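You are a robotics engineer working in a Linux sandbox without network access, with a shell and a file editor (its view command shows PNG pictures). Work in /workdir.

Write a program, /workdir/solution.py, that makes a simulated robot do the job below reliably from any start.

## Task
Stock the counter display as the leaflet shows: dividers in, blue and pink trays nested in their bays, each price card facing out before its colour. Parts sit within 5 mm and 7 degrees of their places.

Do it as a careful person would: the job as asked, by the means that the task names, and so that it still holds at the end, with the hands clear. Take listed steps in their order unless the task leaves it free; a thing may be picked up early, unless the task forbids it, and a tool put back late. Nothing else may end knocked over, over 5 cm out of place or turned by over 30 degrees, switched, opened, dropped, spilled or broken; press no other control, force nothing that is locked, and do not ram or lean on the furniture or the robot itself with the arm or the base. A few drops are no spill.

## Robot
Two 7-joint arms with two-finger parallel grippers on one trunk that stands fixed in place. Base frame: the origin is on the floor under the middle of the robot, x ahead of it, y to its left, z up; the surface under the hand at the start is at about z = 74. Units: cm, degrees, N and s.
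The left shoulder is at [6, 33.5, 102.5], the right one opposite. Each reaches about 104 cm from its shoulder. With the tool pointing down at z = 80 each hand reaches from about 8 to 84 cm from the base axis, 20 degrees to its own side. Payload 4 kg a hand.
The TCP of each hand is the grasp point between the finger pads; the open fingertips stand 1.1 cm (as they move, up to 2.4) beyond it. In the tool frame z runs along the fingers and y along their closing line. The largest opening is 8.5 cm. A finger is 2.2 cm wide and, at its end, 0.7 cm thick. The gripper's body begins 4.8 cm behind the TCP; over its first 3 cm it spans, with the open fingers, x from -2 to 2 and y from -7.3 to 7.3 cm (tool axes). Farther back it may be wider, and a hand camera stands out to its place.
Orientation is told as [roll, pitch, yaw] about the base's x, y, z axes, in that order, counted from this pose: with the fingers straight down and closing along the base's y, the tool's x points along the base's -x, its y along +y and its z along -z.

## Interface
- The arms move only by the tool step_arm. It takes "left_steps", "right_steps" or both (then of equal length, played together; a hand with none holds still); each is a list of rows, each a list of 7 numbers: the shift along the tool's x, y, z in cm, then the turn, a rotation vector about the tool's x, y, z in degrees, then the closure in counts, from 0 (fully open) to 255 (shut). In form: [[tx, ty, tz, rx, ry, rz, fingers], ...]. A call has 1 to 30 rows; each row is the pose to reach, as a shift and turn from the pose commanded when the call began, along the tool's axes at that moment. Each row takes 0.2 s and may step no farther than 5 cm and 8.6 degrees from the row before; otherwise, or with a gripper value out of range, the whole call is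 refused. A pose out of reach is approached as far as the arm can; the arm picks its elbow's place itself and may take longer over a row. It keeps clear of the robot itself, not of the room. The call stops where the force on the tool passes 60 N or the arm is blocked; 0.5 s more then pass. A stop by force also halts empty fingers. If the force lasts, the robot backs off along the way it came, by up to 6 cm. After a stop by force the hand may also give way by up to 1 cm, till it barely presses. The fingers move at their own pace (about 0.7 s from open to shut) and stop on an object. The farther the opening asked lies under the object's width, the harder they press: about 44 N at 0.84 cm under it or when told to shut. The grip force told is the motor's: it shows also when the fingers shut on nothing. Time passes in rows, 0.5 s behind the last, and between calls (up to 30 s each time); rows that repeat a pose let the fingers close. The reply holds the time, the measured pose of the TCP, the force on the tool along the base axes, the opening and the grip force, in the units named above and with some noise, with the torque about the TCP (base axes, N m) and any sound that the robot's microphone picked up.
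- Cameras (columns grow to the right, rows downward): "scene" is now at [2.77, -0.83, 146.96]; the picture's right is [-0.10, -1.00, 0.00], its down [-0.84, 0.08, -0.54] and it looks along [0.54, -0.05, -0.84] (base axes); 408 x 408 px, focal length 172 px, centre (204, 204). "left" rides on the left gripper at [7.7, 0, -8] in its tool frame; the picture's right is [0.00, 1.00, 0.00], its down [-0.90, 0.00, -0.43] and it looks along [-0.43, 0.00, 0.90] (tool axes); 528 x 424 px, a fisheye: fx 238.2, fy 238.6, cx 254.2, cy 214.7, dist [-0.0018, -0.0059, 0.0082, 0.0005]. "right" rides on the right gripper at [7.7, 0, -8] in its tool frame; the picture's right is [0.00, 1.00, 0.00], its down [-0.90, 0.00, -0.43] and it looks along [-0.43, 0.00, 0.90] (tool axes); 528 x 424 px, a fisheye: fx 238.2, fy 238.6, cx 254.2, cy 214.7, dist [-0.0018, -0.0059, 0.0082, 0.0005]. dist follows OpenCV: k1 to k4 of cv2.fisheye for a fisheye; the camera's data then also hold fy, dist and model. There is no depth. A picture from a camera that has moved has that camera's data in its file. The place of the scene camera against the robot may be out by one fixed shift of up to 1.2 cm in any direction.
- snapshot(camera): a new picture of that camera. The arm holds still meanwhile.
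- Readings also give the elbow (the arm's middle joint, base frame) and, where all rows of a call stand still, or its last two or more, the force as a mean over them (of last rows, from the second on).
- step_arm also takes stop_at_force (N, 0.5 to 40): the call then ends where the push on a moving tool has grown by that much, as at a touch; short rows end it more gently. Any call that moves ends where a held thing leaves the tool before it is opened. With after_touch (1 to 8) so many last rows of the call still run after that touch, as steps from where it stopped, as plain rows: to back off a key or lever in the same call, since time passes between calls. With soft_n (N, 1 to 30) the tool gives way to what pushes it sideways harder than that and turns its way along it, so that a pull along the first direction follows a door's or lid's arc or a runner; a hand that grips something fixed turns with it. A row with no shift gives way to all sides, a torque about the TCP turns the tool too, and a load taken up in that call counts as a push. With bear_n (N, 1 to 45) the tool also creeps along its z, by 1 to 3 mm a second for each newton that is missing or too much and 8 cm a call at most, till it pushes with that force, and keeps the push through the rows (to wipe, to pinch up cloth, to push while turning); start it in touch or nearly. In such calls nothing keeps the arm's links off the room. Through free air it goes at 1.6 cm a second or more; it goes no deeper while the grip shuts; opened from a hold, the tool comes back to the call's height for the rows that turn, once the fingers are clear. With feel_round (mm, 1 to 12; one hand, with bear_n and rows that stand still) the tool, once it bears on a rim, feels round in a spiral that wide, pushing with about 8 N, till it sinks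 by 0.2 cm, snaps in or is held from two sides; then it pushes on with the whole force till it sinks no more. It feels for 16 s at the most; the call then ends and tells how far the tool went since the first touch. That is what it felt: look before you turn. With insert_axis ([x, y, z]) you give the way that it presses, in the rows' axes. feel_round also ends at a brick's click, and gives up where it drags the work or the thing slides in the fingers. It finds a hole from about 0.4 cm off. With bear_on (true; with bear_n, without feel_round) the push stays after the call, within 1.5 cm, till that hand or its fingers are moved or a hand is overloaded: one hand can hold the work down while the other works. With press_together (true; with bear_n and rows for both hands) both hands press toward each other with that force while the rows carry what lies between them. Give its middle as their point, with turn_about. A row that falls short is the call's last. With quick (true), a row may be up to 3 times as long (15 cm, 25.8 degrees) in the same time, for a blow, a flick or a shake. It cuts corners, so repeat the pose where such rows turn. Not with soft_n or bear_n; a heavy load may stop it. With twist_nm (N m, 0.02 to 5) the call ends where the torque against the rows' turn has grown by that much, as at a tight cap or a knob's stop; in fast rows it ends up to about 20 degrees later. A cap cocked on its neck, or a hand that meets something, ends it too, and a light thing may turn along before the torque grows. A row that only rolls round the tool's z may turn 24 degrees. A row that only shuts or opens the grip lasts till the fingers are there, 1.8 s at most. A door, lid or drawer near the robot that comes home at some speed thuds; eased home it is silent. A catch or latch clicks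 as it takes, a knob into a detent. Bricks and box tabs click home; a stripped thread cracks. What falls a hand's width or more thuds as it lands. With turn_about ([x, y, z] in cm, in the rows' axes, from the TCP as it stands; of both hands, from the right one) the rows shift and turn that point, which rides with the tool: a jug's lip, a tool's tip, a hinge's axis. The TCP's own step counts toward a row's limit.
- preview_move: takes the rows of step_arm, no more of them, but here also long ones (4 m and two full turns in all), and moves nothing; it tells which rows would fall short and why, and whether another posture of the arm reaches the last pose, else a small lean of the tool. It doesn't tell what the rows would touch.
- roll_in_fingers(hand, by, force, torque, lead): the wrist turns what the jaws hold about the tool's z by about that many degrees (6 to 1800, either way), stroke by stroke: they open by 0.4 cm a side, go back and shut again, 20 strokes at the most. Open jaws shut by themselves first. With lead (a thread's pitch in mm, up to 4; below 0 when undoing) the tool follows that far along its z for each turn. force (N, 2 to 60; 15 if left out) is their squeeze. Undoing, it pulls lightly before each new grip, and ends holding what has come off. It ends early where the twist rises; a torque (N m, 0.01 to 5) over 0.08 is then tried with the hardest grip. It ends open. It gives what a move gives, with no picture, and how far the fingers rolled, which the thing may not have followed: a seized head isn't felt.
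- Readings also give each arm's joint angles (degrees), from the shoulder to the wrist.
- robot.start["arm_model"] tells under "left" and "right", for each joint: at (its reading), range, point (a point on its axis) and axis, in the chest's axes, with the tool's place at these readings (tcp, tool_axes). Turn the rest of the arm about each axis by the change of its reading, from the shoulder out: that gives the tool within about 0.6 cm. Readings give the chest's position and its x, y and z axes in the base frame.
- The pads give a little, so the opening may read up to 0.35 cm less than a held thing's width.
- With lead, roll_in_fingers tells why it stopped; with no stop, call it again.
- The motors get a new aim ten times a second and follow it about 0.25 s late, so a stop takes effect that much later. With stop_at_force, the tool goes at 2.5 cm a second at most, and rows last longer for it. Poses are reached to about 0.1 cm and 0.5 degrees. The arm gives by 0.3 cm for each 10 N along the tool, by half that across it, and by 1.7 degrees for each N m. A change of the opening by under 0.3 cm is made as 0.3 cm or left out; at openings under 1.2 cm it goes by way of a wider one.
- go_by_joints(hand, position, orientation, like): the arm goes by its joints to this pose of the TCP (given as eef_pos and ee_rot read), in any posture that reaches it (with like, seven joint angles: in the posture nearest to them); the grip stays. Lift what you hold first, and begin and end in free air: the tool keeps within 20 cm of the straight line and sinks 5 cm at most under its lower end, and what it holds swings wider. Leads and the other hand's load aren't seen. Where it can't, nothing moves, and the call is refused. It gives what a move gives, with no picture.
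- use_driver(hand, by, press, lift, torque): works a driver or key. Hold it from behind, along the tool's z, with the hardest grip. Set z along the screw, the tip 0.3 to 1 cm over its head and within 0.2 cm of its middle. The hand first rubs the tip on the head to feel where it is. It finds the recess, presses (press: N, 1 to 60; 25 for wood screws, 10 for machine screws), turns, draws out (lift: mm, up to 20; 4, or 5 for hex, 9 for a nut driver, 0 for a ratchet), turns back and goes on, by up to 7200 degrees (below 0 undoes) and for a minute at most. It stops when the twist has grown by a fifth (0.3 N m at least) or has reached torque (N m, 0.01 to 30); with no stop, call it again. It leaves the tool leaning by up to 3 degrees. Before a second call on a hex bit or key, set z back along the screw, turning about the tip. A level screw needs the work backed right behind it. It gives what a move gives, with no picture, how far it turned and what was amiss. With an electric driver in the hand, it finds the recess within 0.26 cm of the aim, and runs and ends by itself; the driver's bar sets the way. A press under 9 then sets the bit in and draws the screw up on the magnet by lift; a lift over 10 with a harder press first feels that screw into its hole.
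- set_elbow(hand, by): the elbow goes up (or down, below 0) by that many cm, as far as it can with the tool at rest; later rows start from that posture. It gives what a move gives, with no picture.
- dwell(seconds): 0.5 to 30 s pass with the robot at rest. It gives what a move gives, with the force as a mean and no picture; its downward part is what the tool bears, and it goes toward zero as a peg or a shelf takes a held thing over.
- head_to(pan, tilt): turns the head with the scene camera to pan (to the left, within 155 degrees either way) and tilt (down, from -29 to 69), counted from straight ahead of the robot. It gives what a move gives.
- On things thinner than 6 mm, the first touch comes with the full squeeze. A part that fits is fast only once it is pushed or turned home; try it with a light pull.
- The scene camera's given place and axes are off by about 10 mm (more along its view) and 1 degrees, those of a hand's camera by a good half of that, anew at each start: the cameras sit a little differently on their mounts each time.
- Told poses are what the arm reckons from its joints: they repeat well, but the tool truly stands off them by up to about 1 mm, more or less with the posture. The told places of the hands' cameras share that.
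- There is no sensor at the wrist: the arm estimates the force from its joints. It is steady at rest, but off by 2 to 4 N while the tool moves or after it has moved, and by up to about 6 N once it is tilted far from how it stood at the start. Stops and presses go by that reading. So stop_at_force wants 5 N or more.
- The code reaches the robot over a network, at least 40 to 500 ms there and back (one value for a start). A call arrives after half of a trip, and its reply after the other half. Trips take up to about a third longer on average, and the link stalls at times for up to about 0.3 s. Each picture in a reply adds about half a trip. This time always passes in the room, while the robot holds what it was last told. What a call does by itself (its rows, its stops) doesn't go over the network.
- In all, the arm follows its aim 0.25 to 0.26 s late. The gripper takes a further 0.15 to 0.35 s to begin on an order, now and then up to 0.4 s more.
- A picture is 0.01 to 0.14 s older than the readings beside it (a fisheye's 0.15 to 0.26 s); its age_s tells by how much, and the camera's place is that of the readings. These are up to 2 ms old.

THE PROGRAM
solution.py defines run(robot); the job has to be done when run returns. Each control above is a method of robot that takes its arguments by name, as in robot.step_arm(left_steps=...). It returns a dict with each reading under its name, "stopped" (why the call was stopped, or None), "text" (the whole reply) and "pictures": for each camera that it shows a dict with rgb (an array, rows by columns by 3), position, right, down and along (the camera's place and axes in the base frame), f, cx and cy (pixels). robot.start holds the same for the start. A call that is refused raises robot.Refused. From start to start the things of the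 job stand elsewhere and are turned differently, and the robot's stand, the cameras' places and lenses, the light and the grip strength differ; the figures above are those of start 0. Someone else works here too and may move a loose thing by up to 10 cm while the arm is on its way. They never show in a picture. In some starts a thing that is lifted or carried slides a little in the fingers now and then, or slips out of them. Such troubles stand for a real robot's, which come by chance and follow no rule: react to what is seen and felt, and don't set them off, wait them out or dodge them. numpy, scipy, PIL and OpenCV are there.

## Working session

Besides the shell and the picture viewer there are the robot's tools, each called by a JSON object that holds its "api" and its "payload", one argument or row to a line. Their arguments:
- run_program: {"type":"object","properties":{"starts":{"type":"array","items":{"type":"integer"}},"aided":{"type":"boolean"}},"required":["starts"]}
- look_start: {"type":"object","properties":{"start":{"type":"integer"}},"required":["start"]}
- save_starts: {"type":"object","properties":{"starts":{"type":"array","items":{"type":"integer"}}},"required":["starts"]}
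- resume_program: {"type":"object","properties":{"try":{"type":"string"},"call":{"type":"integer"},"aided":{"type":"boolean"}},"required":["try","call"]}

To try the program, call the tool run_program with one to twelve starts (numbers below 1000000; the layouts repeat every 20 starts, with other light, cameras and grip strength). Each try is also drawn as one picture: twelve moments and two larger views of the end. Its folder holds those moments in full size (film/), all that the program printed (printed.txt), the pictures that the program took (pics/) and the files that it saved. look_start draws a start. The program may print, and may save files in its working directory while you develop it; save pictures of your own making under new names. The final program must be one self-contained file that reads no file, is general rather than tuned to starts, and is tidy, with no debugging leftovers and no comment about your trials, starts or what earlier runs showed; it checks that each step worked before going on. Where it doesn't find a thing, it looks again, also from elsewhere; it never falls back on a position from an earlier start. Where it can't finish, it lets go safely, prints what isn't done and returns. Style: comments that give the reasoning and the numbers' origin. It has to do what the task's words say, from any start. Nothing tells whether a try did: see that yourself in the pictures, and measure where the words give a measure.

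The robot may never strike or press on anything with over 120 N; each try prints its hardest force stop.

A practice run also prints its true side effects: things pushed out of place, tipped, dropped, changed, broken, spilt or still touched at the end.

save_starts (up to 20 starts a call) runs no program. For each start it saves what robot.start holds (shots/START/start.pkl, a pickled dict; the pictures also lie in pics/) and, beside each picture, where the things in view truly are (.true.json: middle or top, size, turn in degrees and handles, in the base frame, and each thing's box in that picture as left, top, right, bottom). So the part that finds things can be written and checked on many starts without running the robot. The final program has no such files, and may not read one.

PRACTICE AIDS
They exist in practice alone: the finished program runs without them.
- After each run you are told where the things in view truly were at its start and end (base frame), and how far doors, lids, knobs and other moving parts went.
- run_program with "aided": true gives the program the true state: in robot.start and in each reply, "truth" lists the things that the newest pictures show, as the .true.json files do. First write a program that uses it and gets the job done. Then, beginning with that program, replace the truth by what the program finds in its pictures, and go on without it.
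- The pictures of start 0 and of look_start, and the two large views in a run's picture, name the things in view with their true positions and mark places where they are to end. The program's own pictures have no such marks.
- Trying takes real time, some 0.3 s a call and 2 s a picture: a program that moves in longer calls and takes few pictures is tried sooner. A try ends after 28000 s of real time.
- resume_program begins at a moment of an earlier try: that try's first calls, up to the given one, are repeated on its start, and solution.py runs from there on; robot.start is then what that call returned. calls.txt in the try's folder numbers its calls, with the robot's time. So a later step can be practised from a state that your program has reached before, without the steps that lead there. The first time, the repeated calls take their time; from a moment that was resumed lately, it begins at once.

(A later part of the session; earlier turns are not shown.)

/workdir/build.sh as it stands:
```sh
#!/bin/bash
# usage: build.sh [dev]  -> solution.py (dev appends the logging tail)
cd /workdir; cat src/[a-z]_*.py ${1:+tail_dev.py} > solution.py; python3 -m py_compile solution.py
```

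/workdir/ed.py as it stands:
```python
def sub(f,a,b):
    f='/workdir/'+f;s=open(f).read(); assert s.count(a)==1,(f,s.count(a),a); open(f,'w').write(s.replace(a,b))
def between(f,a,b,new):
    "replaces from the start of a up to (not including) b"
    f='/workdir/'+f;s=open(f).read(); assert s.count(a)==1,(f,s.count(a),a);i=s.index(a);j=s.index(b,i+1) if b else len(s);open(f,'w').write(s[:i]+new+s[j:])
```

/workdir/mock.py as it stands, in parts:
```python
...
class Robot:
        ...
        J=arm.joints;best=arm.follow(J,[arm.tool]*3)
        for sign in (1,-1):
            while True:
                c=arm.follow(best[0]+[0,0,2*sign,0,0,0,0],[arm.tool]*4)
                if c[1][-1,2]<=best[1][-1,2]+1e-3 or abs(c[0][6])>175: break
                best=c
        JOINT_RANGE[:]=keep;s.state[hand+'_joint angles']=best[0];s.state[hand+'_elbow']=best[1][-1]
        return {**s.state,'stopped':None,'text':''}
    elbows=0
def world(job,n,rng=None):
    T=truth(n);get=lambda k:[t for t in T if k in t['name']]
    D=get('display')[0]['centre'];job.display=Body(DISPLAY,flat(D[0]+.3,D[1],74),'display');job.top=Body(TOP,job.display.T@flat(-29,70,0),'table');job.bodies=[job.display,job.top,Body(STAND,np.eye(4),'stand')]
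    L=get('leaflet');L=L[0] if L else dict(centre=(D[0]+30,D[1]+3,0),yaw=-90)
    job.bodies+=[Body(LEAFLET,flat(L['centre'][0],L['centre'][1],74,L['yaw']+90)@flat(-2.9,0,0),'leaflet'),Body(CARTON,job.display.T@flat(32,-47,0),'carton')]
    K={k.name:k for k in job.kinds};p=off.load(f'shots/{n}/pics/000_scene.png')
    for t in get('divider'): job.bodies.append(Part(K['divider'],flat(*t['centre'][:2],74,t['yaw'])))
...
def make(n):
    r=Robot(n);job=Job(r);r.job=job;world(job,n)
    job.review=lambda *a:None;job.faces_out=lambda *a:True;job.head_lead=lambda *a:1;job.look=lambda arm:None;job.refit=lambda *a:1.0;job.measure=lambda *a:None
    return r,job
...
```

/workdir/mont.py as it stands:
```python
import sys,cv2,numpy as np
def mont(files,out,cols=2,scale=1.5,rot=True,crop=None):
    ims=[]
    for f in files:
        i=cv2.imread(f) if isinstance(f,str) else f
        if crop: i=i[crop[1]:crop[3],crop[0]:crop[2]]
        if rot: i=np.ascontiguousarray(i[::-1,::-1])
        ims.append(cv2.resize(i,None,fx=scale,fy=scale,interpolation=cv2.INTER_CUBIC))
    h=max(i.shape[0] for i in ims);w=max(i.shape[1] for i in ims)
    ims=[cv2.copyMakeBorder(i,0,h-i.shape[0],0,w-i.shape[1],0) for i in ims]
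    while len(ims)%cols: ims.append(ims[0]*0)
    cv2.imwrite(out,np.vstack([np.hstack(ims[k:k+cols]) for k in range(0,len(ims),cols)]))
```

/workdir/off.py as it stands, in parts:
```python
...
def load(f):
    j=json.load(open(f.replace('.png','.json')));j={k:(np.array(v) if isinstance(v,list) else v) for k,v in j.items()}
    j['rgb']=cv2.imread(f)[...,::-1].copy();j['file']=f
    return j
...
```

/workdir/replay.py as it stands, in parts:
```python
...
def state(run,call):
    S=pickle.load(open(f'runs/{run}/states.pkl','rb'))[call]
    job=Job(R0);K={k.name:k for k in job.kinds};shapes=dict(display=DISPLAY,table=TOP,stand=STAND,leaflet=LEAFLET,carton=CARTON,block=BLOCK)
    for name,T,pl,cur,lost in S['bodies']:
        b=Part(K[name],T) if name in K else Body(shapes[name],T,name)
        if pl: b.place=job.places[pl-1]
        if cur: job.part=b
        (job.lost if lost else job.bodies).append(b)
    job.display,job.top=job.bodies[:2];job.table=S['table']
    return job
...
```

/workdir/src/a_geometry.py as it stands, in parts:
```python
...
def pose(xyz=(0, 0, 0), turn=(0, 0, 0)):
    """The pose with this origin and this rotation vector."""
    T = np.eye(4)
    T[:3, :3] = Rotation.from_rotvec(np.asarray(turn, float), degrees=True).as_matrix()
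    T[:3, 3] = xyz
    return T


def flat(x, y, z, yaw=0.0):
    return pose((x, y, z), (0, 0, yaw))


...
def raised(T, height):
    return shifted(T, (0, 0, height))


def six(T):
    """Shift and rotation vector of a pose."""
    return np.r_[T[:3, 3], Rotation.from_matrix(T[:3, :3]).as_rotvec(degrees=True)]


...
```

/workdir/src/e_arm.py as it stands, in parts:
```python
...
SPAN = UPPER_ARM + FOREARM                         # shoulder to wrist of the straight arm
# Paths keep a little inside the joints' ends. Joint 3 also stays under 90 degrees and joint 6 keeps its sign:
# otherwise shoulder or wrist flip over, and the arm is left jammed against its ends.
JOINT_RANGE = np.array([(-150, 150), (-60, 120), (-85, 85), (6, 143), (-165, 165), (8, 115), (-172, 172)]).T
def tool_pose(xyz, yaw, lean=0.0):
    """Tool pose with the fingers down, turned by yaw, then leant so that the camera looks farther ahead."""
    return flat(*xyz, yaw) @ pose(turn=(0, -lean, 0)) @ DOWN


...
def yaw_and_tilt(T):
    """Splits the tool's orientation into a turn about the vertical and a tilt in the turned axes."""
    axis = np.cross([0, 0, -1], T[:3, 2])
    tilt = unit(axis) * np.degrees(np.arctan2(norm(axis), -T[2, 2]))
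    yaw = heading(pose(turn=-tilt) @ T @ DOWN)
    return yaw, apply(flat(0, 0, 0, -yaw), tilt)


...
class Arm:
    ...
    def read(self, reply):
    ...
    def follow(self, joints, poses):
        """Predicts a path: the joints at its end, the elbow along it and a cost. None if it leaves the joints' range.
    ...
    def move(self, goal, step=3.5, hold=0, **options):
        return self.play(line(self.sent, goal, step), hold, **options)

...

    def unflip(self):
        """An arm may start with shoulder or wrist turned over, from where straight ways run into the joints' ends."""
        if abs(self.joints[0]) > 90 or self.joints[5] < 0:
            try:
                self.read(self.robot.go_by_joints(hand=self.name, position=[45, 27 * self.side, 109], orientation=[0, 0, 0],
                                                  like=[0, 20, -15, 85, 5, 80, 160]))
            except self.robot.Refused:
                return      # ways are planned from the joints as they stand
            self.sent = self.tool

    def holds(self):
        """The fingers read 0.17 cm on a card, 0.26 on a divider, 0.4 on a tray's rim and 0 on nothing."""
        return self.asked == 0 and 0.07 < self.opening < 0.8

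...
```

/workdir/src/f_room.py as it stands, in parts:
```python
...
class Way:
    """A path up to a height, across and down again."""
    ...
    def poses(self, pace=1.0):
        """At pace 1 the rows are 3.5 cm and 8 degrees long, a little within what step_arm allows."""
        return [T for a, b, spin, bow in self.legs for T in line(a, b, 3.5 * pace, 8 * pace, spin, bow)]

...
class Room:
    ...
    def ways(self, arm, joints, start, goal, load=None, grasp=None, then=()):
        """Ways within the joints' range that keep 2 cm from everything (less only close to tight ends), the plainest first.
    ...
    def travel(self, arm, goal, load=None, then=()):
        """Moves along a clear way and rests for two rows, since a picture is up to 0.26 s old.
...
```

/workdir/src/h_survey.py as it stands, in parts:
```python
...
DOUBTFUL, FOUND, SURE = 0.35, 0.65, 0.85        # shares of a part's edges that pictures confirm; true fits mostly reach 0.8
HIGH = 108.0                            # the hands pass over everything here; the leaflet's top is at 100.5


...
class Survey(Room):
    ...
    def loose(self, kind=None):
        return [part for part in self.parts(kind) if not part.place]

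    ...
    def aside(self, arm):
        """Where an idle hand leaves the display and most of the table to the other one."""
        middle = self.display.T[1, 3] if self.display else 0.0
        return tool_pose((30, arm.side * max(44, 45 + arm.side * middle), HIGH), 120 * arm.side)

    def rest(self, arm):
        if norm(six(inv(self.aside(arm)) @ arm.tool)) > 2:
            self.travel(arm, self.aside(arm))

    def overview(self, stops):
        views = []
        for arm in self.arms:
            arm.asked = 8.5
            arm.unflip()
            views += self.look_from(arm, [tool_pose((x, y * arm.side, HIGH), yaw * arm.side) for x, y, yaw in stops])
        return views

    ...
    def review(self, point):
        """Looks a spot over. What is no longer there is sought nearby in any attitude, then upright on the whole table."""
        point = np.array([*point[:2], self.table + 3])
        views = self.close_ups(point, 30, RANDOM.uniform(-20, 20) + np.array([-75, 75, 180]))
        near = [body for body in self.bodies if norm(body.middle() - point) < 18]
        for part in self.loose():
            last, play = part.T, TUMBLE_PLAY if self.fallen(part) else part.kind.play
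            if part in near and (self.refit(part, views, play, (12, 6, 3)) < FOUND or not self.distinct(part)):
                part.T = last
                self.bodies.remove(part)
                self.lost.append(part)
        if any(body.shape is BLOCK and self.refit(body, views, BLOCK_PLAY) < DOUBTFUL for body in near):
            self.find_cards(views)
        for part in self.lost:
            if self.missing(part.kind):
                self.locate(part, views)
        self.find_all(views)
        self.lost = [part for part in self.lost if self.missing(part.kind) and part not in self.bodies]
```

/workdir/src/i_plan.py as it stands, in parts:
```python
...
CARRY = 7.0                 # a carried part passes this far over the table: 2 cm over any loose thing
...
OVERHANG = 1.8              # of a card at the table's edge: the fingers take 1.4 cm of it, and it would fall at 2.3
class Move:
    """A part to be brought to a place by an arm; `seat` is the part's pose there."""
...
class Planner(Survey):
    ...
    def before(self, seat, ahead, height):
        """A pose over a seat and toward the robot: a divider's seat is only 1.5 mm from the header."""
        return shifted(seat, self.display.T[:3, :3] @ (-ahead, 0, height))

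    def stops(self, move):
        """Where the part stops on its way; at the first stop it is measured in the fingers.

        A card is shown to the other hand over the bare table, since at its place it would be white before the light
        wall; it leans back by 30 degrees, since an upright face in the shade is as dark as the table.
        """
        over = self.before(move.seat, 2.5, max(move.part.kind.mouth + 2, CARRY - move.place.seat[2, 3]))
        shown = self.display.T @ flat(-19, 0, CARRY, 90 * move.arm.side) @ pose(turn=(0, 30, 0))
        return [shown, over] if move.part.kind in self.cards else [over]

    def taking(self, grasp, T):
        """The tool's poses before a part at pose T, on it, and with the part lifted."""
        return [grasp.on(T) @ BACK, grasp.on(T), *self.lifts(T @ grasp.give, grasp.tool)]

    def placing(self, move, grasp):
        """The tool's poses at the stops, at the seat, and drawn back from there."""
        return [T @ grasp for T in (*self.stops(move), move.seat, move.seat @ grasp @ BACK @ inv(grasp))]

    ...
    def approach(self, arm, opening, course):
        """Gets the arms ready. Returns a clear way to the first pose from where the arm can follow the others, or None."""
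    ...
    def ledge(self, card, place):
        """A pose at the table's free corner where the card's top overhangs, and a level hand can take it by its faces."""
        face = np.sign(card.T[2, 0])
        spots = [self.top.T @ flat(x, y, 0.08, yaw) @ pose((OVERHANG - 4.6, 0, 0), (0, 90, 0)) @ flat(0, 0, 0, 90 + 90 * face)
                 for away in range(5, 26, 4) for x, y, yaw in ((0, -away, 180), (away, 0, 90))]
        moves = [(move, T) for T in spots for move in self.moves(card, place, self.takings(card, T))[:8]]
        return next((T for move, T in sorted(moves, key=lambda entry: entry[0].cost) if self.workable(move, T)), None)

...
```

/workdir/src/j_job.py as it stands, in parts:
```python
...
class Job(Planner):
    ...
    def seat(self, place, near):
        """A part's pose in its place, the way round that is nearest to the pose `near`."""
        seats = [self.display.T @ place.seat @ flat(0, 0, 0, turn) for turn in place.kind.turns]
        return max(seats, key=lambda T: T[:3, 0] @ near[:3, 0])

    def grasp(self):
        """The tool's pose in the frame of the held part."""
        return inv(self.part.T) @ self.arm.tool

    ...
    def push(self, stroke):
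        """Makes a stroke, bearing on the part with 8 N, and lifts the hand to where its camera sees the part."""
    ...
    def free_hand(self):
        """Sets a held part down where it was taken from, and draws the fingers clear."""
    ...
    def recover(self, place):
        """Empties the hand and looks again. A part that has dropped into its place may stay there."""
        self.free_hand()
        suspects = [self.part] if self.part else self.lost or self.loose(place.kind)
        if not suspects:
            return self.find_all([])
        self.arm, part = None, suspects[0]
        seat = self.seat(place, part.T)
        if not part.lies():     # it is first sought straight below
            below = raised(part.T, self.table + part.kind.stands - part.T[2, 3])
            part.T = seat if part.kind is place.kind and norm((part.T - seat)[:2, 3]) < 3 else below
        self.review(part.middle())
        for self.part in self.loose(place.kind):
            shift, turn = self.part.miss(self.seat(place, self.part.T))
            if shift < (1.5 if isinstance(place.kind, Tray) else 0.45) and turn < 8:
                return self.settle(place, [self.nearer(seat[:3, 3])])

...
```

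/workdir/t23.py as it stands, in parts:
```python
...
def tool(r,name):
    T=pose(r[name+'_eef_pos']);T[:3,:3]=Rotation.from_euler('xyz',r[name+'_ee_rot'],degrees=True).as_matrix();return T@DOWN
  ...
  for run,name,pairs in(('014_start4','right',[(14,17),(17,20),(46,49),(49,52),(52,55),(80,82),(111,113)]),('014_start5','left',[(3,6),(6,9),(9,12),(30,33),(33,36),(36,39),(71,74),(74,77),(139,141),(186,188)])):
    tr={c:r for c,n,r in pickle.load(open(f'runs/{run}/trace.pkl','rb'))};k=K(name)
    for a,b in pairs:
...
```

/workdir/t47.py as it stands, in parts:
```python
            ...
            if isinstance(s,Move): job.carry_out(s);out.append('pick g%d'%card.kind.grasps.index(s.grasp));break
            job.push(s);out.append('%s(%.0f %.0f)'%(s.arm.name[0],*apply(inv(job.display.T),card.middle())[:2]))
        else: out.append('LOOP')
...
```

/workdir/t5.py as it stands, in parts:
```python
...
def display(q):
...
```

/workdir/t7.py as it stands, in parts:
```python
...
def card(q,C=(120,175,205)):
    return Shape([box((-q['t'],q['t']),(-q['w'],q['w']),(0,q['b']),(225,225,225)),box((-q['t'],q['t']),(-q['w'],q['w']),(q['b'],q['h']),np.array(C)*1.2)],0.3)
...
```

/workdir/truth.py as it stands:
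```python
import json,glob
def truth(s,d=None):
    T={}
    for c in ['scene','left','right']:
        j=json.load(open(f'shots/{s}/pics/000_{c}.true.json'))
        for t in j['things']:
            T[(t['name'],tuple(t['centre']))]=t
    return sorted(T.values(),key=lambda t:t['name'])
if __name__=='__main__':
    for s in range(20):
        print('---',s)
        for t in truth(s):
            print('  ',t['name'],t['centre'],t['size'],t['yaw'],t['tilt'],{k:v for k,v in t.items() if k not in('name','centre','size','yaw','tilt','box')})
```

```bash
cd /workdir; cat t44.py; cat > t53.py <<'E'
from mock import *
import dev
def stops_with(lean,x,dy):
    def stops(self,move):
        over = self.before(move.seat, 2.5, max(move.part.kind.mouth + 2, CARRY - move.place.seat[2, 3]))
        return [self.display.T @ flat(x, dy*move.arm.side, CARRY, 90 * move.arm.side) @ pose(turn=(0, lean, 0)),over]
    return stops
for n in map(int,sys.argv[1:]):
  out=[]
  for lean,x,dy in ((0,-19,0),(30,-19,0),(20,-19,0),(30,-19,10)):
    Job.stops=stops_with(lean,x,dy);s=''
    for k in (10,11):
      r,job=make(n)
      for arm in job.arms: job.rest(arm)
      for pl in job.places[:k]:
        p=job.loose(pl.kind)[0];p.T=job.display.T@pl.seat;p.place=pl
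      pl=job.places[k];card=job.loose(pl.kind)[0]
      for face in (0,180):
        card.T=flat(40,-30,74.08,0)@pose(turn=(0,90,0))@flat(0,0,0,face)
        s+='Y' if job.ledge(card,pl) is not None else '.'
    out.append(s)
  print(n,job.display.T[:2,3],out,flush=True)
E
(python3 t53.py 7 11 0 2 >a.txt 2>&1 & python3 t53.py 17 19 8 13 >b.txt 2>&1; wait); cat a.txt b.txt | cut -c1-200
```

```text
from mock import *
import mock
for n in map(int,sys.argv[1:]):
    r,job=make(n)
    for arm in job.arms: job.rest(arm)
    for p,pl in zip([p for pl in job.places[:10] for p in [None]],job.places[:10]):
        p=job.loose(pl.kind)[0];p.T=job.display.T@pl.seat;p.place=pl
    pl=job.places[11-n%2*(n>10)];card=job.loose(pl.kind)[0];out=[]
    for face in (0,180):
        card.T=job.display.T@flat(-19,0,0.08)@pose(turn=(0,90,0))@flat(0,0,0,face);t=time.time()
        T=job.ledge(card,pl)
        if T is None: out.append('NONE');continue
        assert T[2,0]*card.T[2,0]>0
        m=[m for m in job.moves(card,pl,job.takings(card,T))[:8] if job.workable(m,T)][0]
        way=job.approach(m.arm,1.5,job.taking(m.grasp,T))
        out.append('%s g%d cost %.1f j %s %.0fs'%(apply(inv(job.top.T)@T,(0,0,2.3))[:2].round(1),card.kind.grasps.index(m.grasp),m.cost,way.joints.round(),time.time()-t))
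    print(n,job.top.T[:2,3],' | '.join(out),flush=True)
7 [ 48. -17.] ['YYYY', 'YYY.', 'YYYY', 'YYY.']
11 [ 53. -12.] ['YYYY', 'YYY.', 'YYYY', 'YYY.']
0 [63. -7.] ['YYYY', 'YYYY', 'YYYY', 'YYYY']
2 [48.  3.] ['YYYY', 'YYYY', 'YYYY', 'YYYY']
17 [48. -7.] ['YYYY', 'Y.Y.', 'YYYY', 'YYYY']
19 [ 48. -12.] ['YYYY', 'YYY.', 'YYYY', 'YYY.']
8 [48. -2.] ['YYYY', 'YYYY', 'YYYY', 'YYYY']
13 [53. -2.] ['YYYY', 'YYYY', 'YYYY', 'YYYY']
```

```bash
cd /workdir; python3 - <<'E'
from ed import *
sub('src/i_plan.py','it leans back by 30 degrees','it leans back by 20 degrees')
sub('src/i_plan.py','@ pose(turn=(0, 30, 0))','@ pose(turn=(0, 20, 0))')
between('src/e_arm.py','    def unflip(self):','    def holds(self):','''    def flipped(self):
        """Whether shoulder or wrist are turned over, so that straight ways run into the joints' ends."""
        return abs(self.joints[0]) > 90 or self.joints[5] < 0

    def unwind(self):
        """Lifts the empty hand clear and takes the arm by its joints to a plain posture with a high elbow."""
        self.move(raised(self.sent, max(0.0, HIGH - self.sent[2, 3])))
        try:
            self.read(self.robot.go_by_joints(hand=self.name, position=[45, 27 * self.side, HIGH], orientation=[0, 0, 0],
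                                              like=[0, 20, -15, 85, 5, 80, 160]))
        except self.robot.Refused:
            return      # ways are planned from the joints as they stand
        self.sent = self.tool

''')
sub('src/h_survey.py',"HIGH = 108.0                            # the hands pass over everything here; the leaflet's top is at 100.5\n","")
sub('src/e_arm.py',"# Paths keep a little inside","HIGH = 108.0                                       # the hands pass over everything here; the leaflet's top is at 100.5\n# Paths keep a little inside")
sub('src/h_survey.py',"            arm.unflip()\n","            if arm.flipped():\n                arm.unwind()\n")
sub('src/h_survey.py',"""            self.travel(arm, self.aside(arm))
""","""            try:
                self.travel(arm, self.aside(arm))
            except NoWay:
                arm.unwind()
                self.travel(arm, self.aside(arm))
""")
sub('src/j_job.py',"""        self.free_hand()
        suspects =""","""        self.free_hand()
        for arm in self.arms:
            self.rest(arm)
        suspects =""")
sub('mock.py',"    elbows=0\n","""    elbows=0
    def go_by_joints(s,hand,position,orientation,like):
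        arm=[a for a in s.job.arms if a.name==hand][0];T=tool_pose(position,0);keep=JOINT_RANGE.copy();JOINT_RANGE[:]=[[-999]*7,[999]*7]
        J,El,_=arm.follow(np.array(like,float),[T]*12);JOINT_RANGE[:]=keep;print('   unwind',hand)
        s.state.update({hand+'_eef_pos':T[:3,3],hand+'_ee_rot':[0,0,0],hand+'_joint angles':J,hand+'_elbow':El[-1]})
        return {**s.state,'stopped':None,'text':''}
""")
E
python3 mock.py 2 3; for n in 205 217; do python3 -c "
import pickle;s=pickle.load(open('shots/$n/start.pkl','rb'));print(s['left_eef_pos'],s['left_joint angles'],s['right_eef_pos'],s['right_joint angles'])"; done
python3 mkexp.py 019_start210 411 '[]' 12 right,0; cp runs/019_start210/cal.pkl /tmp/
```

```text
2 r25 l25 l10 r0 r14 l7 r0 r0 l13 l7 r0 r0 | rows 2411 calls 212 elbows 7 cpu 11
3 r0 l25 l25 l7 l21 r0 l21 r16 r18 r35 r0 r0 | rows 2506 calls 215 elbows 8 cpu 10
[46.33, 28.39, 102.67] [134.6, -47.6, 81.1, 94.7, 47.0, 93.4, 125.9] [52.66, -13.24, 101.55] [3.0, 32.7, -35.2, 73.5, 18.5, 79.4, 142.8]
[47.11, 26.96, 107.62] [138.2, -44.5, 80.8, 85.6, 44.5, 99.6, 128.0] [44.58, -11.28, 103.77] [6.4, 22.6, -33.8, 83.9, 12.6, 77.3, 139.1]
```

{"api": "resume_program", "payload": {
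  "try": "019_start210",
  "call": 411
}}

```text
start 210: the program ran to its end; ended at 1171 s after 358 calls; force stops 0; side effects: none; picture: runs/024_start210/film.png
truly, at the start (base frame, cm): shelf divider middle [32.5, -3.7, 76.5], turned -77.0 degrees; shelf divider middle [39.2, 0.8, 76.5], turned -88.0 degrees; shelf divider middle [44.0, 1.0, 76.5], turned -87.0 degrees; snack tray middle [68.6, 22.3, 75.9], turned -93.0 degrees; snack tray middle [48.3, -48.0, 75.9], turned -53.0 degrees; snack tray middle [40.6, 44.9, 75.9], turned -78.0 degrees; snack tray middle [65.1, -24.7, 75.9], turned -91.0 degrees; snack tray middle [49.2, 24.2, 75.9], turned -87.0 degrees; snack tray middle [45.7, -30.8, 75.9], turned -96.0 degrees; snack tray middle [61.5, 41.8, 75.9], turned 56.0 degrees; price card middle [66.6, -41.9, 77.1], turned -94.0 degrees; price card middle [61.6, -41.6, 77.1], turned -94.0 degrees; counter display middle [57.7, -2.0, 79.0], turned -90.0 degrees; ticket block middle [64.1, -41.7, 75.0], turned -94.0 degrees
truly, at the end (base frame, cm): shelf divider middle [58.0, -14.8, 78.7], turned 0.0 degrees; shelf divider middle [58.0, -2.0, 78.7], turned 0.0 degrees; shelf divider middle [58.1, 10.8, 78.7], turned 0.0 degrees; snack tray middle [57.8, 4.4, 79.2], turned -91.0 degrees; snack tray middle [57.8, 4.4, 78.1], turned -91.0 degrees; snack tray middle [57.8, 4.4, 78.7], turned 89.0 degrees; snack tray middle [57.9, 4.4, 79.8], turned -91.0 degrees; snack tray middle [58.1, -8.4, 78.7], turned -90.0 degrees; snack tray middle [58.1, -8.4, 78.1], turned -90.0 degrees; snack tray middle [58.1, -8.4, 79.2], turned 90.0 degrees; price card middle [39.1, 3.0, 74.1], turned -148.0 degrees; price card middle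 [61.6, -41.6, 77.1], turned -94.0 degrees
no blue card can be taken; looking again
no blue card can be taken; looking again
no blue card can be taken; looking again
no blue card can be taken; looking again
no blue card can be taken; looking again
no blue card can be taken; looking again
no blue card can be taken; looking again
Stopping: no blue card could be put in
filled 10
```

```bash
cd /workdir; cp runs/019_start210/cal.pkl runs/024_start210/; cut -c1-220 runs/024_start210/log.txt | head -60
```

```text
412   774  recover place[-10.06   6.4    0.6 ]
412   774    free_hand
419   800    review [42.23  1.31 77.12]
430   821      refit blue card[ 41.49   0.53  74.83  -0.16   0.07 -43.63] 3 share 0.02 
430   821        refit blue card[ 37.75   4.89  74.15  44.93  81.5  -45.34] 3 share 1.00 
430   821        faces_out False
430   821        head_lead 0.00
430   821        refit blue card[ 40.19   0.99  74.17 -45.39 -81.57 -44.91] 3 share 1.00 
430   821      located blue card [38.97  2.94 74.17] up [ 1. -0. -0.] 
430   821      not workable left [31.79 58.73] 45
431   821      not workable left [31.79 54.73] 0
431   821      not workable left [31.79 58.73] 47
432   821      not workable left [31.79 58.73] 0
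432   821      not workable left [31.79 62.73] 47
432   821      not workable left [31.79 58.73] 49
433   821      not workable left [31.79 54.73] 2
433   821      not workable left [31.79 62.73] 49
434   821      not workable left [31.8  50.73] 36
435   821      not workable left [31.79 58.73] 2
435   821      not workable left [31.79 62.73] 45
436   821      not workable left [31.79 54.73] 36
436   821      not workable left [31.79 54.73] 54
436   821      not workable left [31.79 58.73] 51
437   821      not workable left [31.79 58.73] 36
437   821      not workable left [31.79 62.73] 51
437   821      not workable left [31.79 62.73] 2
438   821      not workable left [31.79 58.73] 4
438   821      not workable left [31.79 62.73] 65
439   821      not workable left [31.8  50.73] 18
440   821      not workable left [31.79 54.73] 4
441   821      not workable left [31.8  50.73] 38
442   821      not workable left [31.79 54.73] 18
443   821      not workable left [31.79 54.73] 38
444   821      not workable left [31.79 62.73] 4
444   821      not workable left [31.8  50.73] 72
444   821      not workable left [31.79 62.73] 0
444   821      not workable left [31.79 54.73] 56
445   821      not workable left [31.8  50.73] 40
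446   821      not workable left [31.8  50.73] 20
446   821      not workable left [31.8  50.73] 74
447   821      not workable left [31.8  50.73] 42
448   821      not workable left [31.8  46.73] 44
448   821      not workable left [31.8  46.73] 78
448   821      not workable left [31.8  46.73] 80
448   821    ledge False
448   821      not workable left [31.79 58.73] 45
449   821      not workable left [31.79 54.73] 0
449   821      not workable left [31.79 58.73] 47
450   821      not workable left [31.79 58.73] 0
450   821      not workable left [31.79 62.73] 47
450   821      not workable left [31.79 58.73] 49
451   821      not workable left [31.79 54.73] 2
451   821      not workable left [31.79 62.73] 49
452   821      not workable left [31.8  50.73] 36
453   821      not workable left [31.79 58.73] 2
453   821      not workable left [31.79 62.73] 45
454   821      not workable left [31.79 54.73] 36
454   821      not workable left [31.79 54.73] 54
454   821      not workable left [31.79 58.73] 51
455   821      not workable left [31.79 58.73] 36
```

```bash
cd /workdir; cat > t54.py <<'E'
from mock import *
import replay,dev
run,call,scall='024_start210',430,None
S=pickle.load(open(f'runs/{run}/states.pkl','rb'));print(list(S));tr=pickle.load(open(f'runs/{run}/trace.pkl','rb'))
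r,job=make(10);j2=replay.state(run,430);job.bodies=j2.bodies;job.places=j2.places;job.cards=j2.cards;job.display,job.top=j2.display,j2.top
rd=[t for t in tr if t[0]<=call][-1][2];r.state.update(rd)
for a in job.arms: a.read(r.state);a.sent=a.tool;print(a.name,a.tool[:3,3],a.joints)
print(six(job.top.T),six(job.display.T))
card=job.loose(job.places[10].kind)[0];pl=job.places[10]
_w=Job.workable
def workable(self,move,T):
    arm, taking, (stop, *onward) = move.arm, self.taking(move.grasp, T), self.placing(move, move.grasp.tool)
    ap = self.approach(arm, move.grasp.opening, taking)
    print(T[:2,3],card.kind.grasps.index(move.grasp),ap and ap.joints.round(),end=' ')
    if ap:
        print(len(list(self.ways(arm, ap.joints, taking[-1], stop, move.part, move.grasp.tool, onward))),len(list(self.ways(arm, ap.joints, taking[-1], stop, move.part, move.grasp.tool))),[round(yaw_and_tilt(x)[0]) for x in (taking[-1],stop,*onward)],end='')
    print()
    return _w(self,move,T)
Job.workable=workable
print(job.ledge(card,pl))
E
python3 t54.py
```

```text
[412, 430, 466, 479, 519, 532, 556, 570, 608, 621, 661, 674, 714, 727]
left [46.39 -1.78 96.06] [47.  34.2 11.4 75.3 -6.8 71.2  0.8]
right [ 29.95 -46.97 108.03] [-27.8  -4.6   2.5 104.5   0.2  79.9  90.4]
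[28.984 67.732 74.018  0.002 -0.001  0.049] [57.899 -2.014 73.951 -0.013 -0.03   0.023]
[31.791 58.735] 45 None 
[31.795 54.735] 0 [-65.  75.   3.  80. -52. 108.  72.] 0 0 [-155, 0, -90, -90, -90]
[31.791 58.735] 47 None 
[31.791 58.735] 0 [-66.  77.   5.  71. -54. 114.  68.] 0 0 [-155, 0, -90, -90, -90]
[31.788 62.735] 47 None 
[31.791 58.735] 49 None 
[31.795 54.735] 2 [-64.  72.   5.  82. -52. 106.  72.] 0 0 [-155, 0, -90, -90, -90]
[31.788 62.735] 49 None 
[31.798 50.735] 36 [-61.  73.   6.  88. -54. 106.  79.] 0 0 [-155, 5, -90, -90, -90]
[31.791 58.735] 2 [-66.  74.   6.  73. -53. 111.  68.] 0 0 [-155, 0, -90, -90, -90]
[31.788 62.735] 45 None 
[31.795 54.735] 36 [-63.  75.   7.  80. -55. 111.  74.] 0 0 [-155, 5, -90, -90, -90]
[31.795 54.735] 54 None 
[31.791 58.735] 51 None 
[31.791 58.735] 36 [-66.  77.   5.  71. -54. 114.  68.] 0 0 [-155, 5, -90, -90, -90]
[31.788 62.735] 51 None 
[31.788 62.735] 2 None 
[31.791 58.735] 4 [-65.  72.   7.  74. -52. 110.  68.] 0 0 [-155, 0, -90, -90, -90]
[31.788 62.735] 65 None 
[31.798 50.735] 18 [-63.  73.   4.  88. -53. 105.  78.] 0 0 [-155, 3, -90, -90, -90]
[31.795 54.735] 4 [-63.  69.   6.  83. -52. 105.  72.] 0 0 [-155, 0, -90, -90, -90]
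[31.798 50.735] 38 [-61.  70.   7.  90. -54. 104.  76.] 0 0 [-153, 5, -90, -90, -90]
[31.795 54.735] 18 [-65.  75.   4.  80. -53. 109.  73.] 0 0 [-155, 3, -90, -90, -90]
[31.795 54.735] 38 [-63.  72.   8.  82. -54. 109.  72.] 0 0 [-153, 5, -90, -90, -90]
[31.788 62.735] 4 [-67.  75.   7.  64. -53. 114.  63.] 0 0 [-155, 0, -90, -90, -90]
[31.798 50.735] 72 None 
[31.788 62.735] 0 None 
[31.795 54.735] 56 None 
[31.798 50.735] 40 [-60.  68.   8.  91. -54. 103.  74.] 0 0 [-151, 5, -90, -90, -90]
[31.798 50.735] 20 [-53.  71.  20.  91. -60. 112.  83.] 0 0 [-154, 3, -90, -90, -90]
[31.798 50.735] 74 None 
[31.798 50.735] 42 [-59.  66.  10.  92. -54. 102.  73.] 0 0 [-150, 5, -90, -90, -90]
[31.802 46.735] 44 [-50.  63.  19. 101. -59. 102.  78.] 0 0 [-148, 5, -90, -90, -90]
[31.802 46.735] 78 None 
[31.802 46.735] 80 None 
None
```

```bash
cd /workdir; cat >> t54.py <<'E'
print('-----');job.rest(job.arms[0]);print(job.arms[0].joints.round());print(job.ledge(card,pl))
T=job.top.T @ flat(0,-13, 0.08, 180) @ pose((OVERHANG - 4.6, 0, 0), (0, 90, 0)) @ flat(0, 0, 0, 90 + 90 * np.sign(card.T[2,0]))
for g in (0,45):
  m=Move(card,pl,job.arms[0],card.kind.grasps[g],job.display.T@pl.seat);arm=m.arm
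  taking,(stop,*onward)=job.taking(m.grasp,T),job.placing(m,m.grasp.tool);ap=job.approach(arm,1.5,taking)
  if not ap: continue
  keep=JOINT_RANGE.copy();JOINT_RANGE[:]=[[-999]*7,[999]*7]
  for spin in (0,-360):
   for bow in ((0,0,0),(10,0,0)):
    J=ap.joints;Js=[]
    for P in Way(arm,taking[-1],stop,taking[-1][2,3]+4,spin,bow).poses(0.6): J=arm.follow(J,[P])[0];Js.append(J)
    print(g,spin,bow,np.min(Js,0).round(),np.max(Js,0).round())
  JOINT_RANGE[:]=keep
E
python3 t54.py | sed -n '/-----/,$p'
```

```text
-----
[ 16.  -9.  34. 107.   5.  80.  78.]
[31.791 58.735] 45 [ -65.   77.    6.   71.  -55.  115. -112.] 4 4 [25, -180, 90, 90, 90]
[[-0.    -0.001 -1.    31.791]
 [-0.     1.    -0.001 58.735]
 [ 1.     0.    -0.    74.098]
 [ 0.     0.     0.     1.   ]]
45 0 (0, 0, 0) [ -59.    1.   13.   81. -402.   -4. -105.] [102.  74.  86. 169. -58. 116.   8.]
45 0 (10, 0, 0) [ -59.   19.   13.   81. -250.  -70. -160.] [ 79.  74.  71. 152. -58. 116. -90.]
45 -360 (0, 0, 0) [ -59.   24.  -34.   80.  -58.   28. -105.] [ 26.  74.  14. 112.   7. 116. -39.]
45 -360 (10, 0, 0) [ -59.   26.  -30.   61.  -58.   28. -112.] [ 26.  74.  14. 112.   4. 116. -35.]
```

```bash
cd /workdir; python3 - <<'E'
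from ed import *
sub('src/h_survey.py',"    def overview(self, stops):","""    def rest_both(self):
        \"\"\"From their resting places the arms have the most ways open.\"\"\"
        for arm in self.arms:
            self.rest(arm)

    def overview(self, stops):""")
sub('src/h_survey.py',"and part not in self.bodies]\n","and part not in self.bodies]\n        self.rest_both()\n")
sub('src/j_job.py',"""        for arm in self.arms:
            self.rest(arm)
        suspects =""","""        self.rest_both()
        suspects =""")
sub('mock.py',"job.review=lambda *a:None","job.review=lambda *a:job.rest_both()")
sub('t47.py',"job.push(s);","job.push(s);job.rest_both();")
E
python3 mkexp.py 019_start210 411 '[]' 12 right,0;(python3 t47.py 0 2 3 6 7 >a.txt 2>&1 & python3 t47.py 8 11 13 17 19 >b.txt 2>&1; wait); cat a.txt b.txt | cut -c1-200
```

```text
0 [  4. -19.] r(-20 -27) r(-20 5) l(-20 37) l(-24 65) l(-28 65) pick g49 8s
0 [  3. -41.] r(-20 -19) r(-20 13) l(-20 29) l(-24 61) l(-28 61) pick g45 5s
2 [  7. -30.] r(-20 -19) r(-20 13) r(-20 29) l(-24 57) l(-28 57) pick g45 6s
2 [ 12. -31.] r(-20 -19) r(-20 13) r(-20 29) l(-24 57) l(-28 57) pick g45 6s
3 [  1. -33.] r(-20 -19) r(-20 13) r(-20 45) l(-8 66) l(-8 70) pick g72 11s
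3 [ -2. -23.] r(-20 -19) r(-20 13) r(-20 45) l(-12 66) l(-12 70) pick g72 10s
6 [  7. -32.] r(-20 -19) r(-20 13) l(-20 29) l(-24 57) l(-28 57) pick g45 6s
6 [-18.   1.] l(-20 29) l(-24 57) l(-28 57) pick g45 4s
7 [ 21. -41.] r(20 -51) r(4 -51) r(-10 -37) r(-20 -19) r(-20 13) r(-20 45) l(-20 66) l(-20 70) pick g81 10s
7 [  3. -34.] r(-4 -27) r(-20 -19) l(-20 13) r(-20 37) l(-24 65) l(-28 65) pick g78 7s
8 [ -7. -33.] r(-20 -19) l(-20 13) r(-20 29) l(-24 57) l(-28 57) pick g45 6s
8 [ -1. -17.] r(-4 -27) r(-20 -19) l(-20 13) r(-20 29) l(-24 57) l(-28 57) pick g45 7s
11 [ 19. -29.] r(12 -27) r(-20 -19) l(-20 13) r(-20 37) l(-25 65) l(-28 65) pick g45 7s
11 [ 10. -31.] r(4 -27) r(-20 -19) l(-20 13) r(-20 37) l(-25 65) l(-28 65) pick g72 9s
13 [-26.  -1.] r(-20 29) l(-24 61) l(-28 61) pick g45 5s
13 [  3. -43.] r(-12 -35) r(-20 -3) l(-20 29) l(-25 61) l(-28 61) pick g45 7s
17 [ -5. -27.] r(-20 -19) l(-20 13) r(-20 29) l(-24 61) l(-28 61) pick g45 7s
17 [ -2. -24.] r(-20 -19) l(-20 5) r(-20 24) l(-20 37) l(-24 65) l(-28 65) pick g45 7s
19 [  2. -22.] r(-20 -19) l(-20 13) r(-20 37) l(-24 65) l(-28 65) pick g45 6s
19 [ -4. -27.] r(-20 -19) l(-20 13) r(-20 37) l(-24 65) l(-28 65) pick g72 7s
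```

{"api": "resume_program", "payload": {
  "try": "019_start210",
  "call": 411
}}

```text
start 210: the program crashed; ended at 785 s after 5 calls; force stops 0; side effects: deck ticket blue is still touched; picture: runs/025_start210/film.png
truly, at the start (base frame, cm): shelf divider middle [32.5, -3.7, 76.5], turned -77.0 degrees; shelf divider middle [39.2, 0.8, 76.5], turned -88.0 degrees; shelf divider middle [44.0, 1.0, 76.5], turned -87.0 degrees; snack tray middle [68.6, 22.3, 75.9], turned -93.0 degrees; snack tray middle [48.3, -48.0, 75.9], turned -53.0 degrees; snack tray middle [40.6, 44.9, 75.9], turned -78.0 degrees; snack tray middle [65.1, -24.7, 75.9], turned -91.0 degrees; snack tray middle [49.2, 24.2, 75.9], turned -87.0 degrees; snack tray middle [45.7, -30.8, 75.9], turned -96.0 degrees; snack tray middle [61.5, 41.8, 75.9], turned 56.0 degrees; price card middle [66.6, -41.9, 77.1], turned -94.0 degrees; price card middle [61.6, -41.6, 77.1], turned -94.0 degrees; counter display middle [57.7, -2.0, 79.0], turned -90.0 degrees; ticket block middle [64.1, -41.7, 75.0], turned -94.0 degrees
truly, at the end (base frame, cm): shelf divider middle [58.0, -14.8, 78.7], turned 0.0 degrees; shelf divider middle [58.0, -2.0, 78.7], turned 0.0 degrees; shelf divider middle [58.1, 10.8, 78.7], turned 0.0 degrees; snack tray middle [57.8, 4.4, 79.2], turned -91.0 degrees; snack tray middle [57.8, 4.4, 78.1], turned -91.0 degrees; snack tray middle [57.8, 4.4, 78.7], turned 89.0 degrees; snack tray middle [57.9, 4.4, 79.8], turned -91.0 degrees; snack tray middle [58.1, -8.4, 78.7], turned -90.0 degrees; snack tray middle [58.1, -8.4, 78.1], turned -90.0 degrees; snack tray middle [58.1, -8.4, 79.2], turned 90.0 degrees; price card middle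 [45.3, 4.4, 83.2], turned -90.0 degrees; price card middle [61.6, -41.6, 77.1], turned -94.0 degrees; counter display middle [57.7, -2.0, 79.0], turned -90.0 degrees; leaflet middle [90.0, 0.5, 87.3], turned -91.0 degrees
Traceback (most recent call last):
  File "solution.py", line 1927, in run
    try: _run(_Robot(robot))
         ~~~~^^^^^^^^^^^^^^^
  File "solution.py", line 1952, in _run
    if S["action"] == "recover": job.recover(place)
                                 ~~~~~~~~~~~^^^^^^^
  File "solution.py", line 1902, in g
    return f(s, place)
  File "solution.py", line 1846, in g
    try: r = f(self, *a, **k)
             ~^^^^^^^^^^^^^^^
  File "solution.py", line 1751, in recover
    self.free_hand()
    ~~~~~~~~~~~~~~^^
  File "solution.py", line 1846, in g
    try: r = f(self, *a, **k)
             ~^^^^^^^^^^^^^^^
  File "solution.py", line 1741, in free_hand
    lifts = self.lifts(self.home, self.grasp())
  File "solution.py", line 1340, in lifts
    tool, rise = T @ grasp, max(CARRY - (T[2, 3] - self.table), 3.0)
                 ~~^~~~~~~
ValueError: matmul: Input operand 0 does not have enough dimensions (has 0, gufunc core with signature (n?,k),(k,m?)->(n?,m?) requires 1)
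```

```bash
cd /workdir; tail -32 runs/019_start210/log.txt | cut -c1-170 | head -22; sed -n 392,412p runs/019_start210/calls.txt | tr '\n' ';'
```

```text
384   716    held: [-0.03 -0.05  0.17  0.05 -0.76  0.33] D [-0.   -0.02  0.02  0.02] share 0.97/0.69 fits 1  
384   716    short 1.3
385   719    shift True off [ 0.   -0.04 -0.04  0.2   0.08 -0.18] z 9.29 open 0.4 j [ 51.  29.   7. 113.  48.  23.   3.]
386   725    shift True off [ 0.04 -0.01 -0.01  0.2   0.08 -0.18] z 5.22 open 0.4 j [ 56.  34.  14. 115.  54.  16.  -6.]
390   728    seated: [-0.07  0.06 -0.04  0.33 -0.22 -1.07] D [ 0.02 -0.    0.   -0.01] share 0.91/0.79 fits 1  est [-0.09  6.46  3.96]
390   728  filled [0.12 1.13]
394   735  choose (blue card[ 66.63 -41.95  74.85   0.03   0.46  -3.62], right, 0, place[-10.06   6.4    0.6 ], 5.16)
398   745    refit blue card[ 66.65 -41.92  74.85   0.03   0.67  -3.65] 1 share 0.98 
402   753    shift True off [ 0.05 -0.02  0.01 -0.   -0.    0.  ] z 7.01 open 0.16 j [-16.  52. -18.  60.  15.  71.  86.]
408   769    shift True off [ 0.    0.03  0.08 -0.13  0.01 -0.02] z 7.00 open 0.16 j [ 42.  31.  -1. 100.   1.  48. -44.]
410   769    held: [-0.08  0.04 -0.03 -0.02  0.22  0.01] D [ 0.17 -0.04  0.01  0.14] share 0.88/0.76 fits 1  
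411   772      !! stopped in row 8 (right hand): the held thing left the tool; the commanded pose is now the [] time: 772.3 | left_eef_pos: [33.24, 13.52, 96.24] | left_e
411   772    shift_part RAISED Trouble('the blue card slipped out of the fingers')
411   772  carry_out RAISED Trouble('the blue card slipped out of the fingers')
411   772  free_hand
411   772  review [42.2   1.27 80.98]
437   825    refit block[ 64.16 -41.78  74.03  -0.     0.    -3.64] 3 share 0.87 
437   825    refit block[ 64.16 -41.78  74.03  -0.     0.    -3.62] 3 share 0.87 
437   825    refit block[ 64.05 -41.88  74.01  -0.     0.    86.18] 3 share 0.28 
437   825    refit block[ 62.76 -41.79  74.02  -0.    -0.    86.64] 3 share 0.33 
437   825    overview ((45, 10, 200), (68, 18, 120), (45, 55, 90), (28, 32, 40))
476   887    refit block[ 64.17 -41.78  74.02  -0.    -0.    -3.57] 3 share 0.88 
392 735.4 s step_arm;393 735.6 s preview_move;394 735.8 s preview_move;395 736.0 s preview_move;396 742.7 s step_arm;397 744.7 s step_arm;398 744.9 s snapshot;399 746.1 s step_arm;400 748.9 s step_arm;401 750.9 s step_arm;402 753.0 s step_arm;403 753.2 s preview_move;404 758.9 s step_arm;405 759.1 s preview_move;406 766.0 s step_arm;407 767.6 s step_arm;408 768.9 s step_arm;409 769.1 s snapshot;410 769.4 s snapshot;411 772.3 s step_arm;412 772.6 s preview_move;
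```

```bash
cd /workdir; python3 mkexp.py 019_start210 390 '[("blue card",3,0.5)]' 12
```

```text
(no output)
```

{"api": "resume_program", "payload": {
  "try": "019_start210",
  "call": 390
}}

```text
start 210: the program ran to its end; ended at 1153 s after 179 calls; force stops 0; side effects: none; picture: runs/026_start210/film.png
truly, at the start (base frame, cm): shelf divider middle [32.5, -3.7, 76.5], turned -77.0 degrees; shelf divider middle [39.2, 0.8, 76.5], turned -88.0 degrees; shelf divider middle [44.0, 1.0, 76.5], turned -87.0 degrees; snack tray middle [68.6, 22.3, 75.9], turned -93.0 degrees; snack tray middle [48.3, -48.0, 75.9], turned -53.0 degrees; snack tray middle [40.6, 44.9, 75.9], turned -78.0 degrees; snack tray middle [65.1, -24.7, 75.9], turned -91.0 degrees; snack tray middle [49.2, 24.2, 75.9], turned -87.0 degrees; snack tray middle [45.7, -30.8, 75.9], turned -96.0 degrees; snack tray middle [61.5, 41.8, 75.9], turned 56.0 degrees; price card middle [66.6, -41.9, 77.1], turned -94.0 degrees; price card middle [61.6, -41.6, 77.1], turned -94.0 degrees; counter display middle [57.7, -2.0, 79.0], turned -90.0 degrees; ticket block middle [64.1, -41.7, 75.0], turned -94.0 degrees
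truly, at the end (base frame, cm): shelf divider middle [58.0, -14.8, 78.7], turned 0.0 degrees; shelf divider middle [58.0, -2.0, 78.7], turned 0.0 degrees; shelf divider middle [58.1, 10.8, 78.7], turned 0.0 degrees; snack tray middle [57.9, 4.4, 79.2], turned -91.0 degrees; snack tray middle [57.9, 4.4, 78.1], turned -91.0 degrees; snack tray middle [57.9, 4.4, 78.7], turned 89.0 degrees; snack tray middle [57.9, 4.4, 79.8], turned -91.0 degrees; snack tray middle [58.1, -8.4, 78.7], turned -90.0 degrees; snack tray middle [58.1, -8.4, 78.1], turned -90.0 degrees; snack tray middle [58.1, -8.4, 79.2], turned 90.0 degrees; price card middle [48.1, 4.4, 76.9], turned -90.0 degrees; price card middle [47.9, -8.3, 76.9], turned -90.0 degrees
the blue card slipped out of the fingers; looking again
filled 12
```

```bash
cd /workdir; cp runs/019_start210/cal.pkl runs/026_start210/; cut -c1-200 runs/026_start210/log.txt | grep -v "shift True"
```

```text
395   736  choose (blue card[ 66.63 -41.95  74.85   0.03   0.46  -3.62], right, 0, place[-10.06   6.4    0.6 ], 5.21)
399   745    refit blue card[ 66.65 -41.94  74.85   0.02   0.31  -3.58] 1 share 0.97 
407   764    !! INJECTED drop [] time: 763.8 | left_eef_pos: [30.1, 44.02, 108.02] | left_ee_rot: [0.1, 0.0, 119.9] | left_contact_force: [-0.5, 0.7, -1.4] | left_mean force: [-0.46, 0.73, -1.41] | le
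407   764  carry_out RAISED Trouble('the blue card slipped out of the fingers')
407   764  recover place[-10.06   6.4    0.6 ]
407   764    free_hand
411   782    review [38.89 -2.83 76.98]
422   803      refit blue card[ 39.09  -2.85  74.78  19.4   20.15 -87.63] 3 share 0.14 
422   803        refit blue card[ 39.86  -7.12  72.52 -29.46 -63.68 -44.83] 3 share 1.00 
422   803        faces_out False
422   803        head_lead -0.36
422   803        refit blue card[ 37.14  -3.83  74.18  49.25 103.59 -32.71] 3 share 1.00 
422   803      located blue card [38.49 -5.47 73.31] up [-0.93  0.01 -0.38] 
424   811      not workable left [31.79 54.73] 45
424   811      not workable left [31.79 58.73] 45
426   811    ledge [  0.5  -17.     0.08]
427   811  choose stroke (blue card[ 37.14  -3.83  74.18  49.25 103.59 -32.71], right, [37.99 -4.86 75.74], [38.72 19.13 75.74]) yaw -6 -> -106
430   824    !! stopped in row 18 (right hand): the force on the tool changed by as much as was asked; the [] 
434   838  pushed [38.75 19.01 87.2 ] [ 66.  50.  19.  62. -16.  70.  26.]
434   838  review [38.03 18.74 73.31]
446   865    refit blue card[ 39.28  19.45  74.22 128.76  36.62 -91.59] 3 share 1.00 
449   869  choose stroke (blue card[ 39.28  19.45  74.22 128.76  36.62 -91.59], left, [38.11 18.73 75.89], [34.3  50.74 75.89]) yaw 166 -> 135
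452   879    !! stopped in row 18 (left hand): the force on the tool changed by as much as was asked; the  [] 
456   893  pushed [34.11 50.71 87.19] [-55.  21. -28. 122.  15.  41.  61.]
456   893  review [33.5  50.74 73.46]
467   916    refit blue card[  35.07   49.88   74.19  141.85    3.38 -107.65] 3 share 0.99 
470   920  choose stroke (blue card[  35.07   49.88   74.19  141.85    3.38 -107.65], left, [33.66 49.81 76.  ], [30.3  50.73 76.  ]) yaw -177 -> -180
473   928    !! stopped in row 18 (left hand): the force on the tool changed by as much as was asked; the  [] 
477   942  pushed [30.36 50.73 87.04] [-26.  15.  12. 128.  -4.  37.  41.]
477   942  review [29.5  50.73 73.57]
487   963    refit blue card[  31.74   50.72   74.17  130.36   -0.53 -123.42] 3 share 0.83 
491   968  choose (blue card[  31.74   50.72   74.17  130.36   -0.53 -123.42], left, 63, place[-10.06   6.4    0.6 ], 8.55)
508  1006    held: [ 0.1   0.03  0.06 -0.01  0.01  0.01] D [0.07 0.03 0.   0.06] share 0.99/0.74 fits 1  
508  1006    head_lead 0.14
511  1014    held: [ 0.01  0.01  0.   -0.   -0.    0.  ] D [-0.07 -0.02 -0.02 -0.09] share 0.75/0.77 fits 1  
511  1014    short 0.4
527  1056      seated: [ 0.1  -0.11  0.15 -0.71  1.76 -0.1 ] D [ 0.05 -0.07  0.07  0.05] share 0.96/0.86 fits 1  est [-10.     6.36   0.68]
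527  1056      faces_out True
527  1056    filled [0.15 1.9 ]
532  1066  choose (pink card[ 61.61 -41.63  74.84   0.02   0.88  -3.76], right, 0, place[-10.06  -6.4    0.6 ], 4.36)
535  1070    refit pink card[ 61.61 -41.62  74.84   0.01   0.78  -3.69] 1 share 0.97 
547  1094    held: [ 0.05  0.03  0.36 -0.01 -0.69  0.01] D [0.09 0.01 0.01 0.03] share 1.00/0.75 fits 1  
550  1102    held: [-0.01  0.02 -0.   -0.    0.01  0.  ] D [ 0.01  0.11  0.09 -0.14] share 1.00/0.76 fits 1  
550  1102    short 0.0
565  1141      seated: [-0.05 -0.02  0.06  0.16  0.18  0.09] D [-0.06 -0.07 -0.06  0.2 ] share 0.90/0.78 fits 1  est [-10.07  -6.31   0.72]
565  1141      faces_out True
565  1141    filled [0.15 0.27]
565  1141  free_hand
569  1153  cpu 14.104303567999999
```

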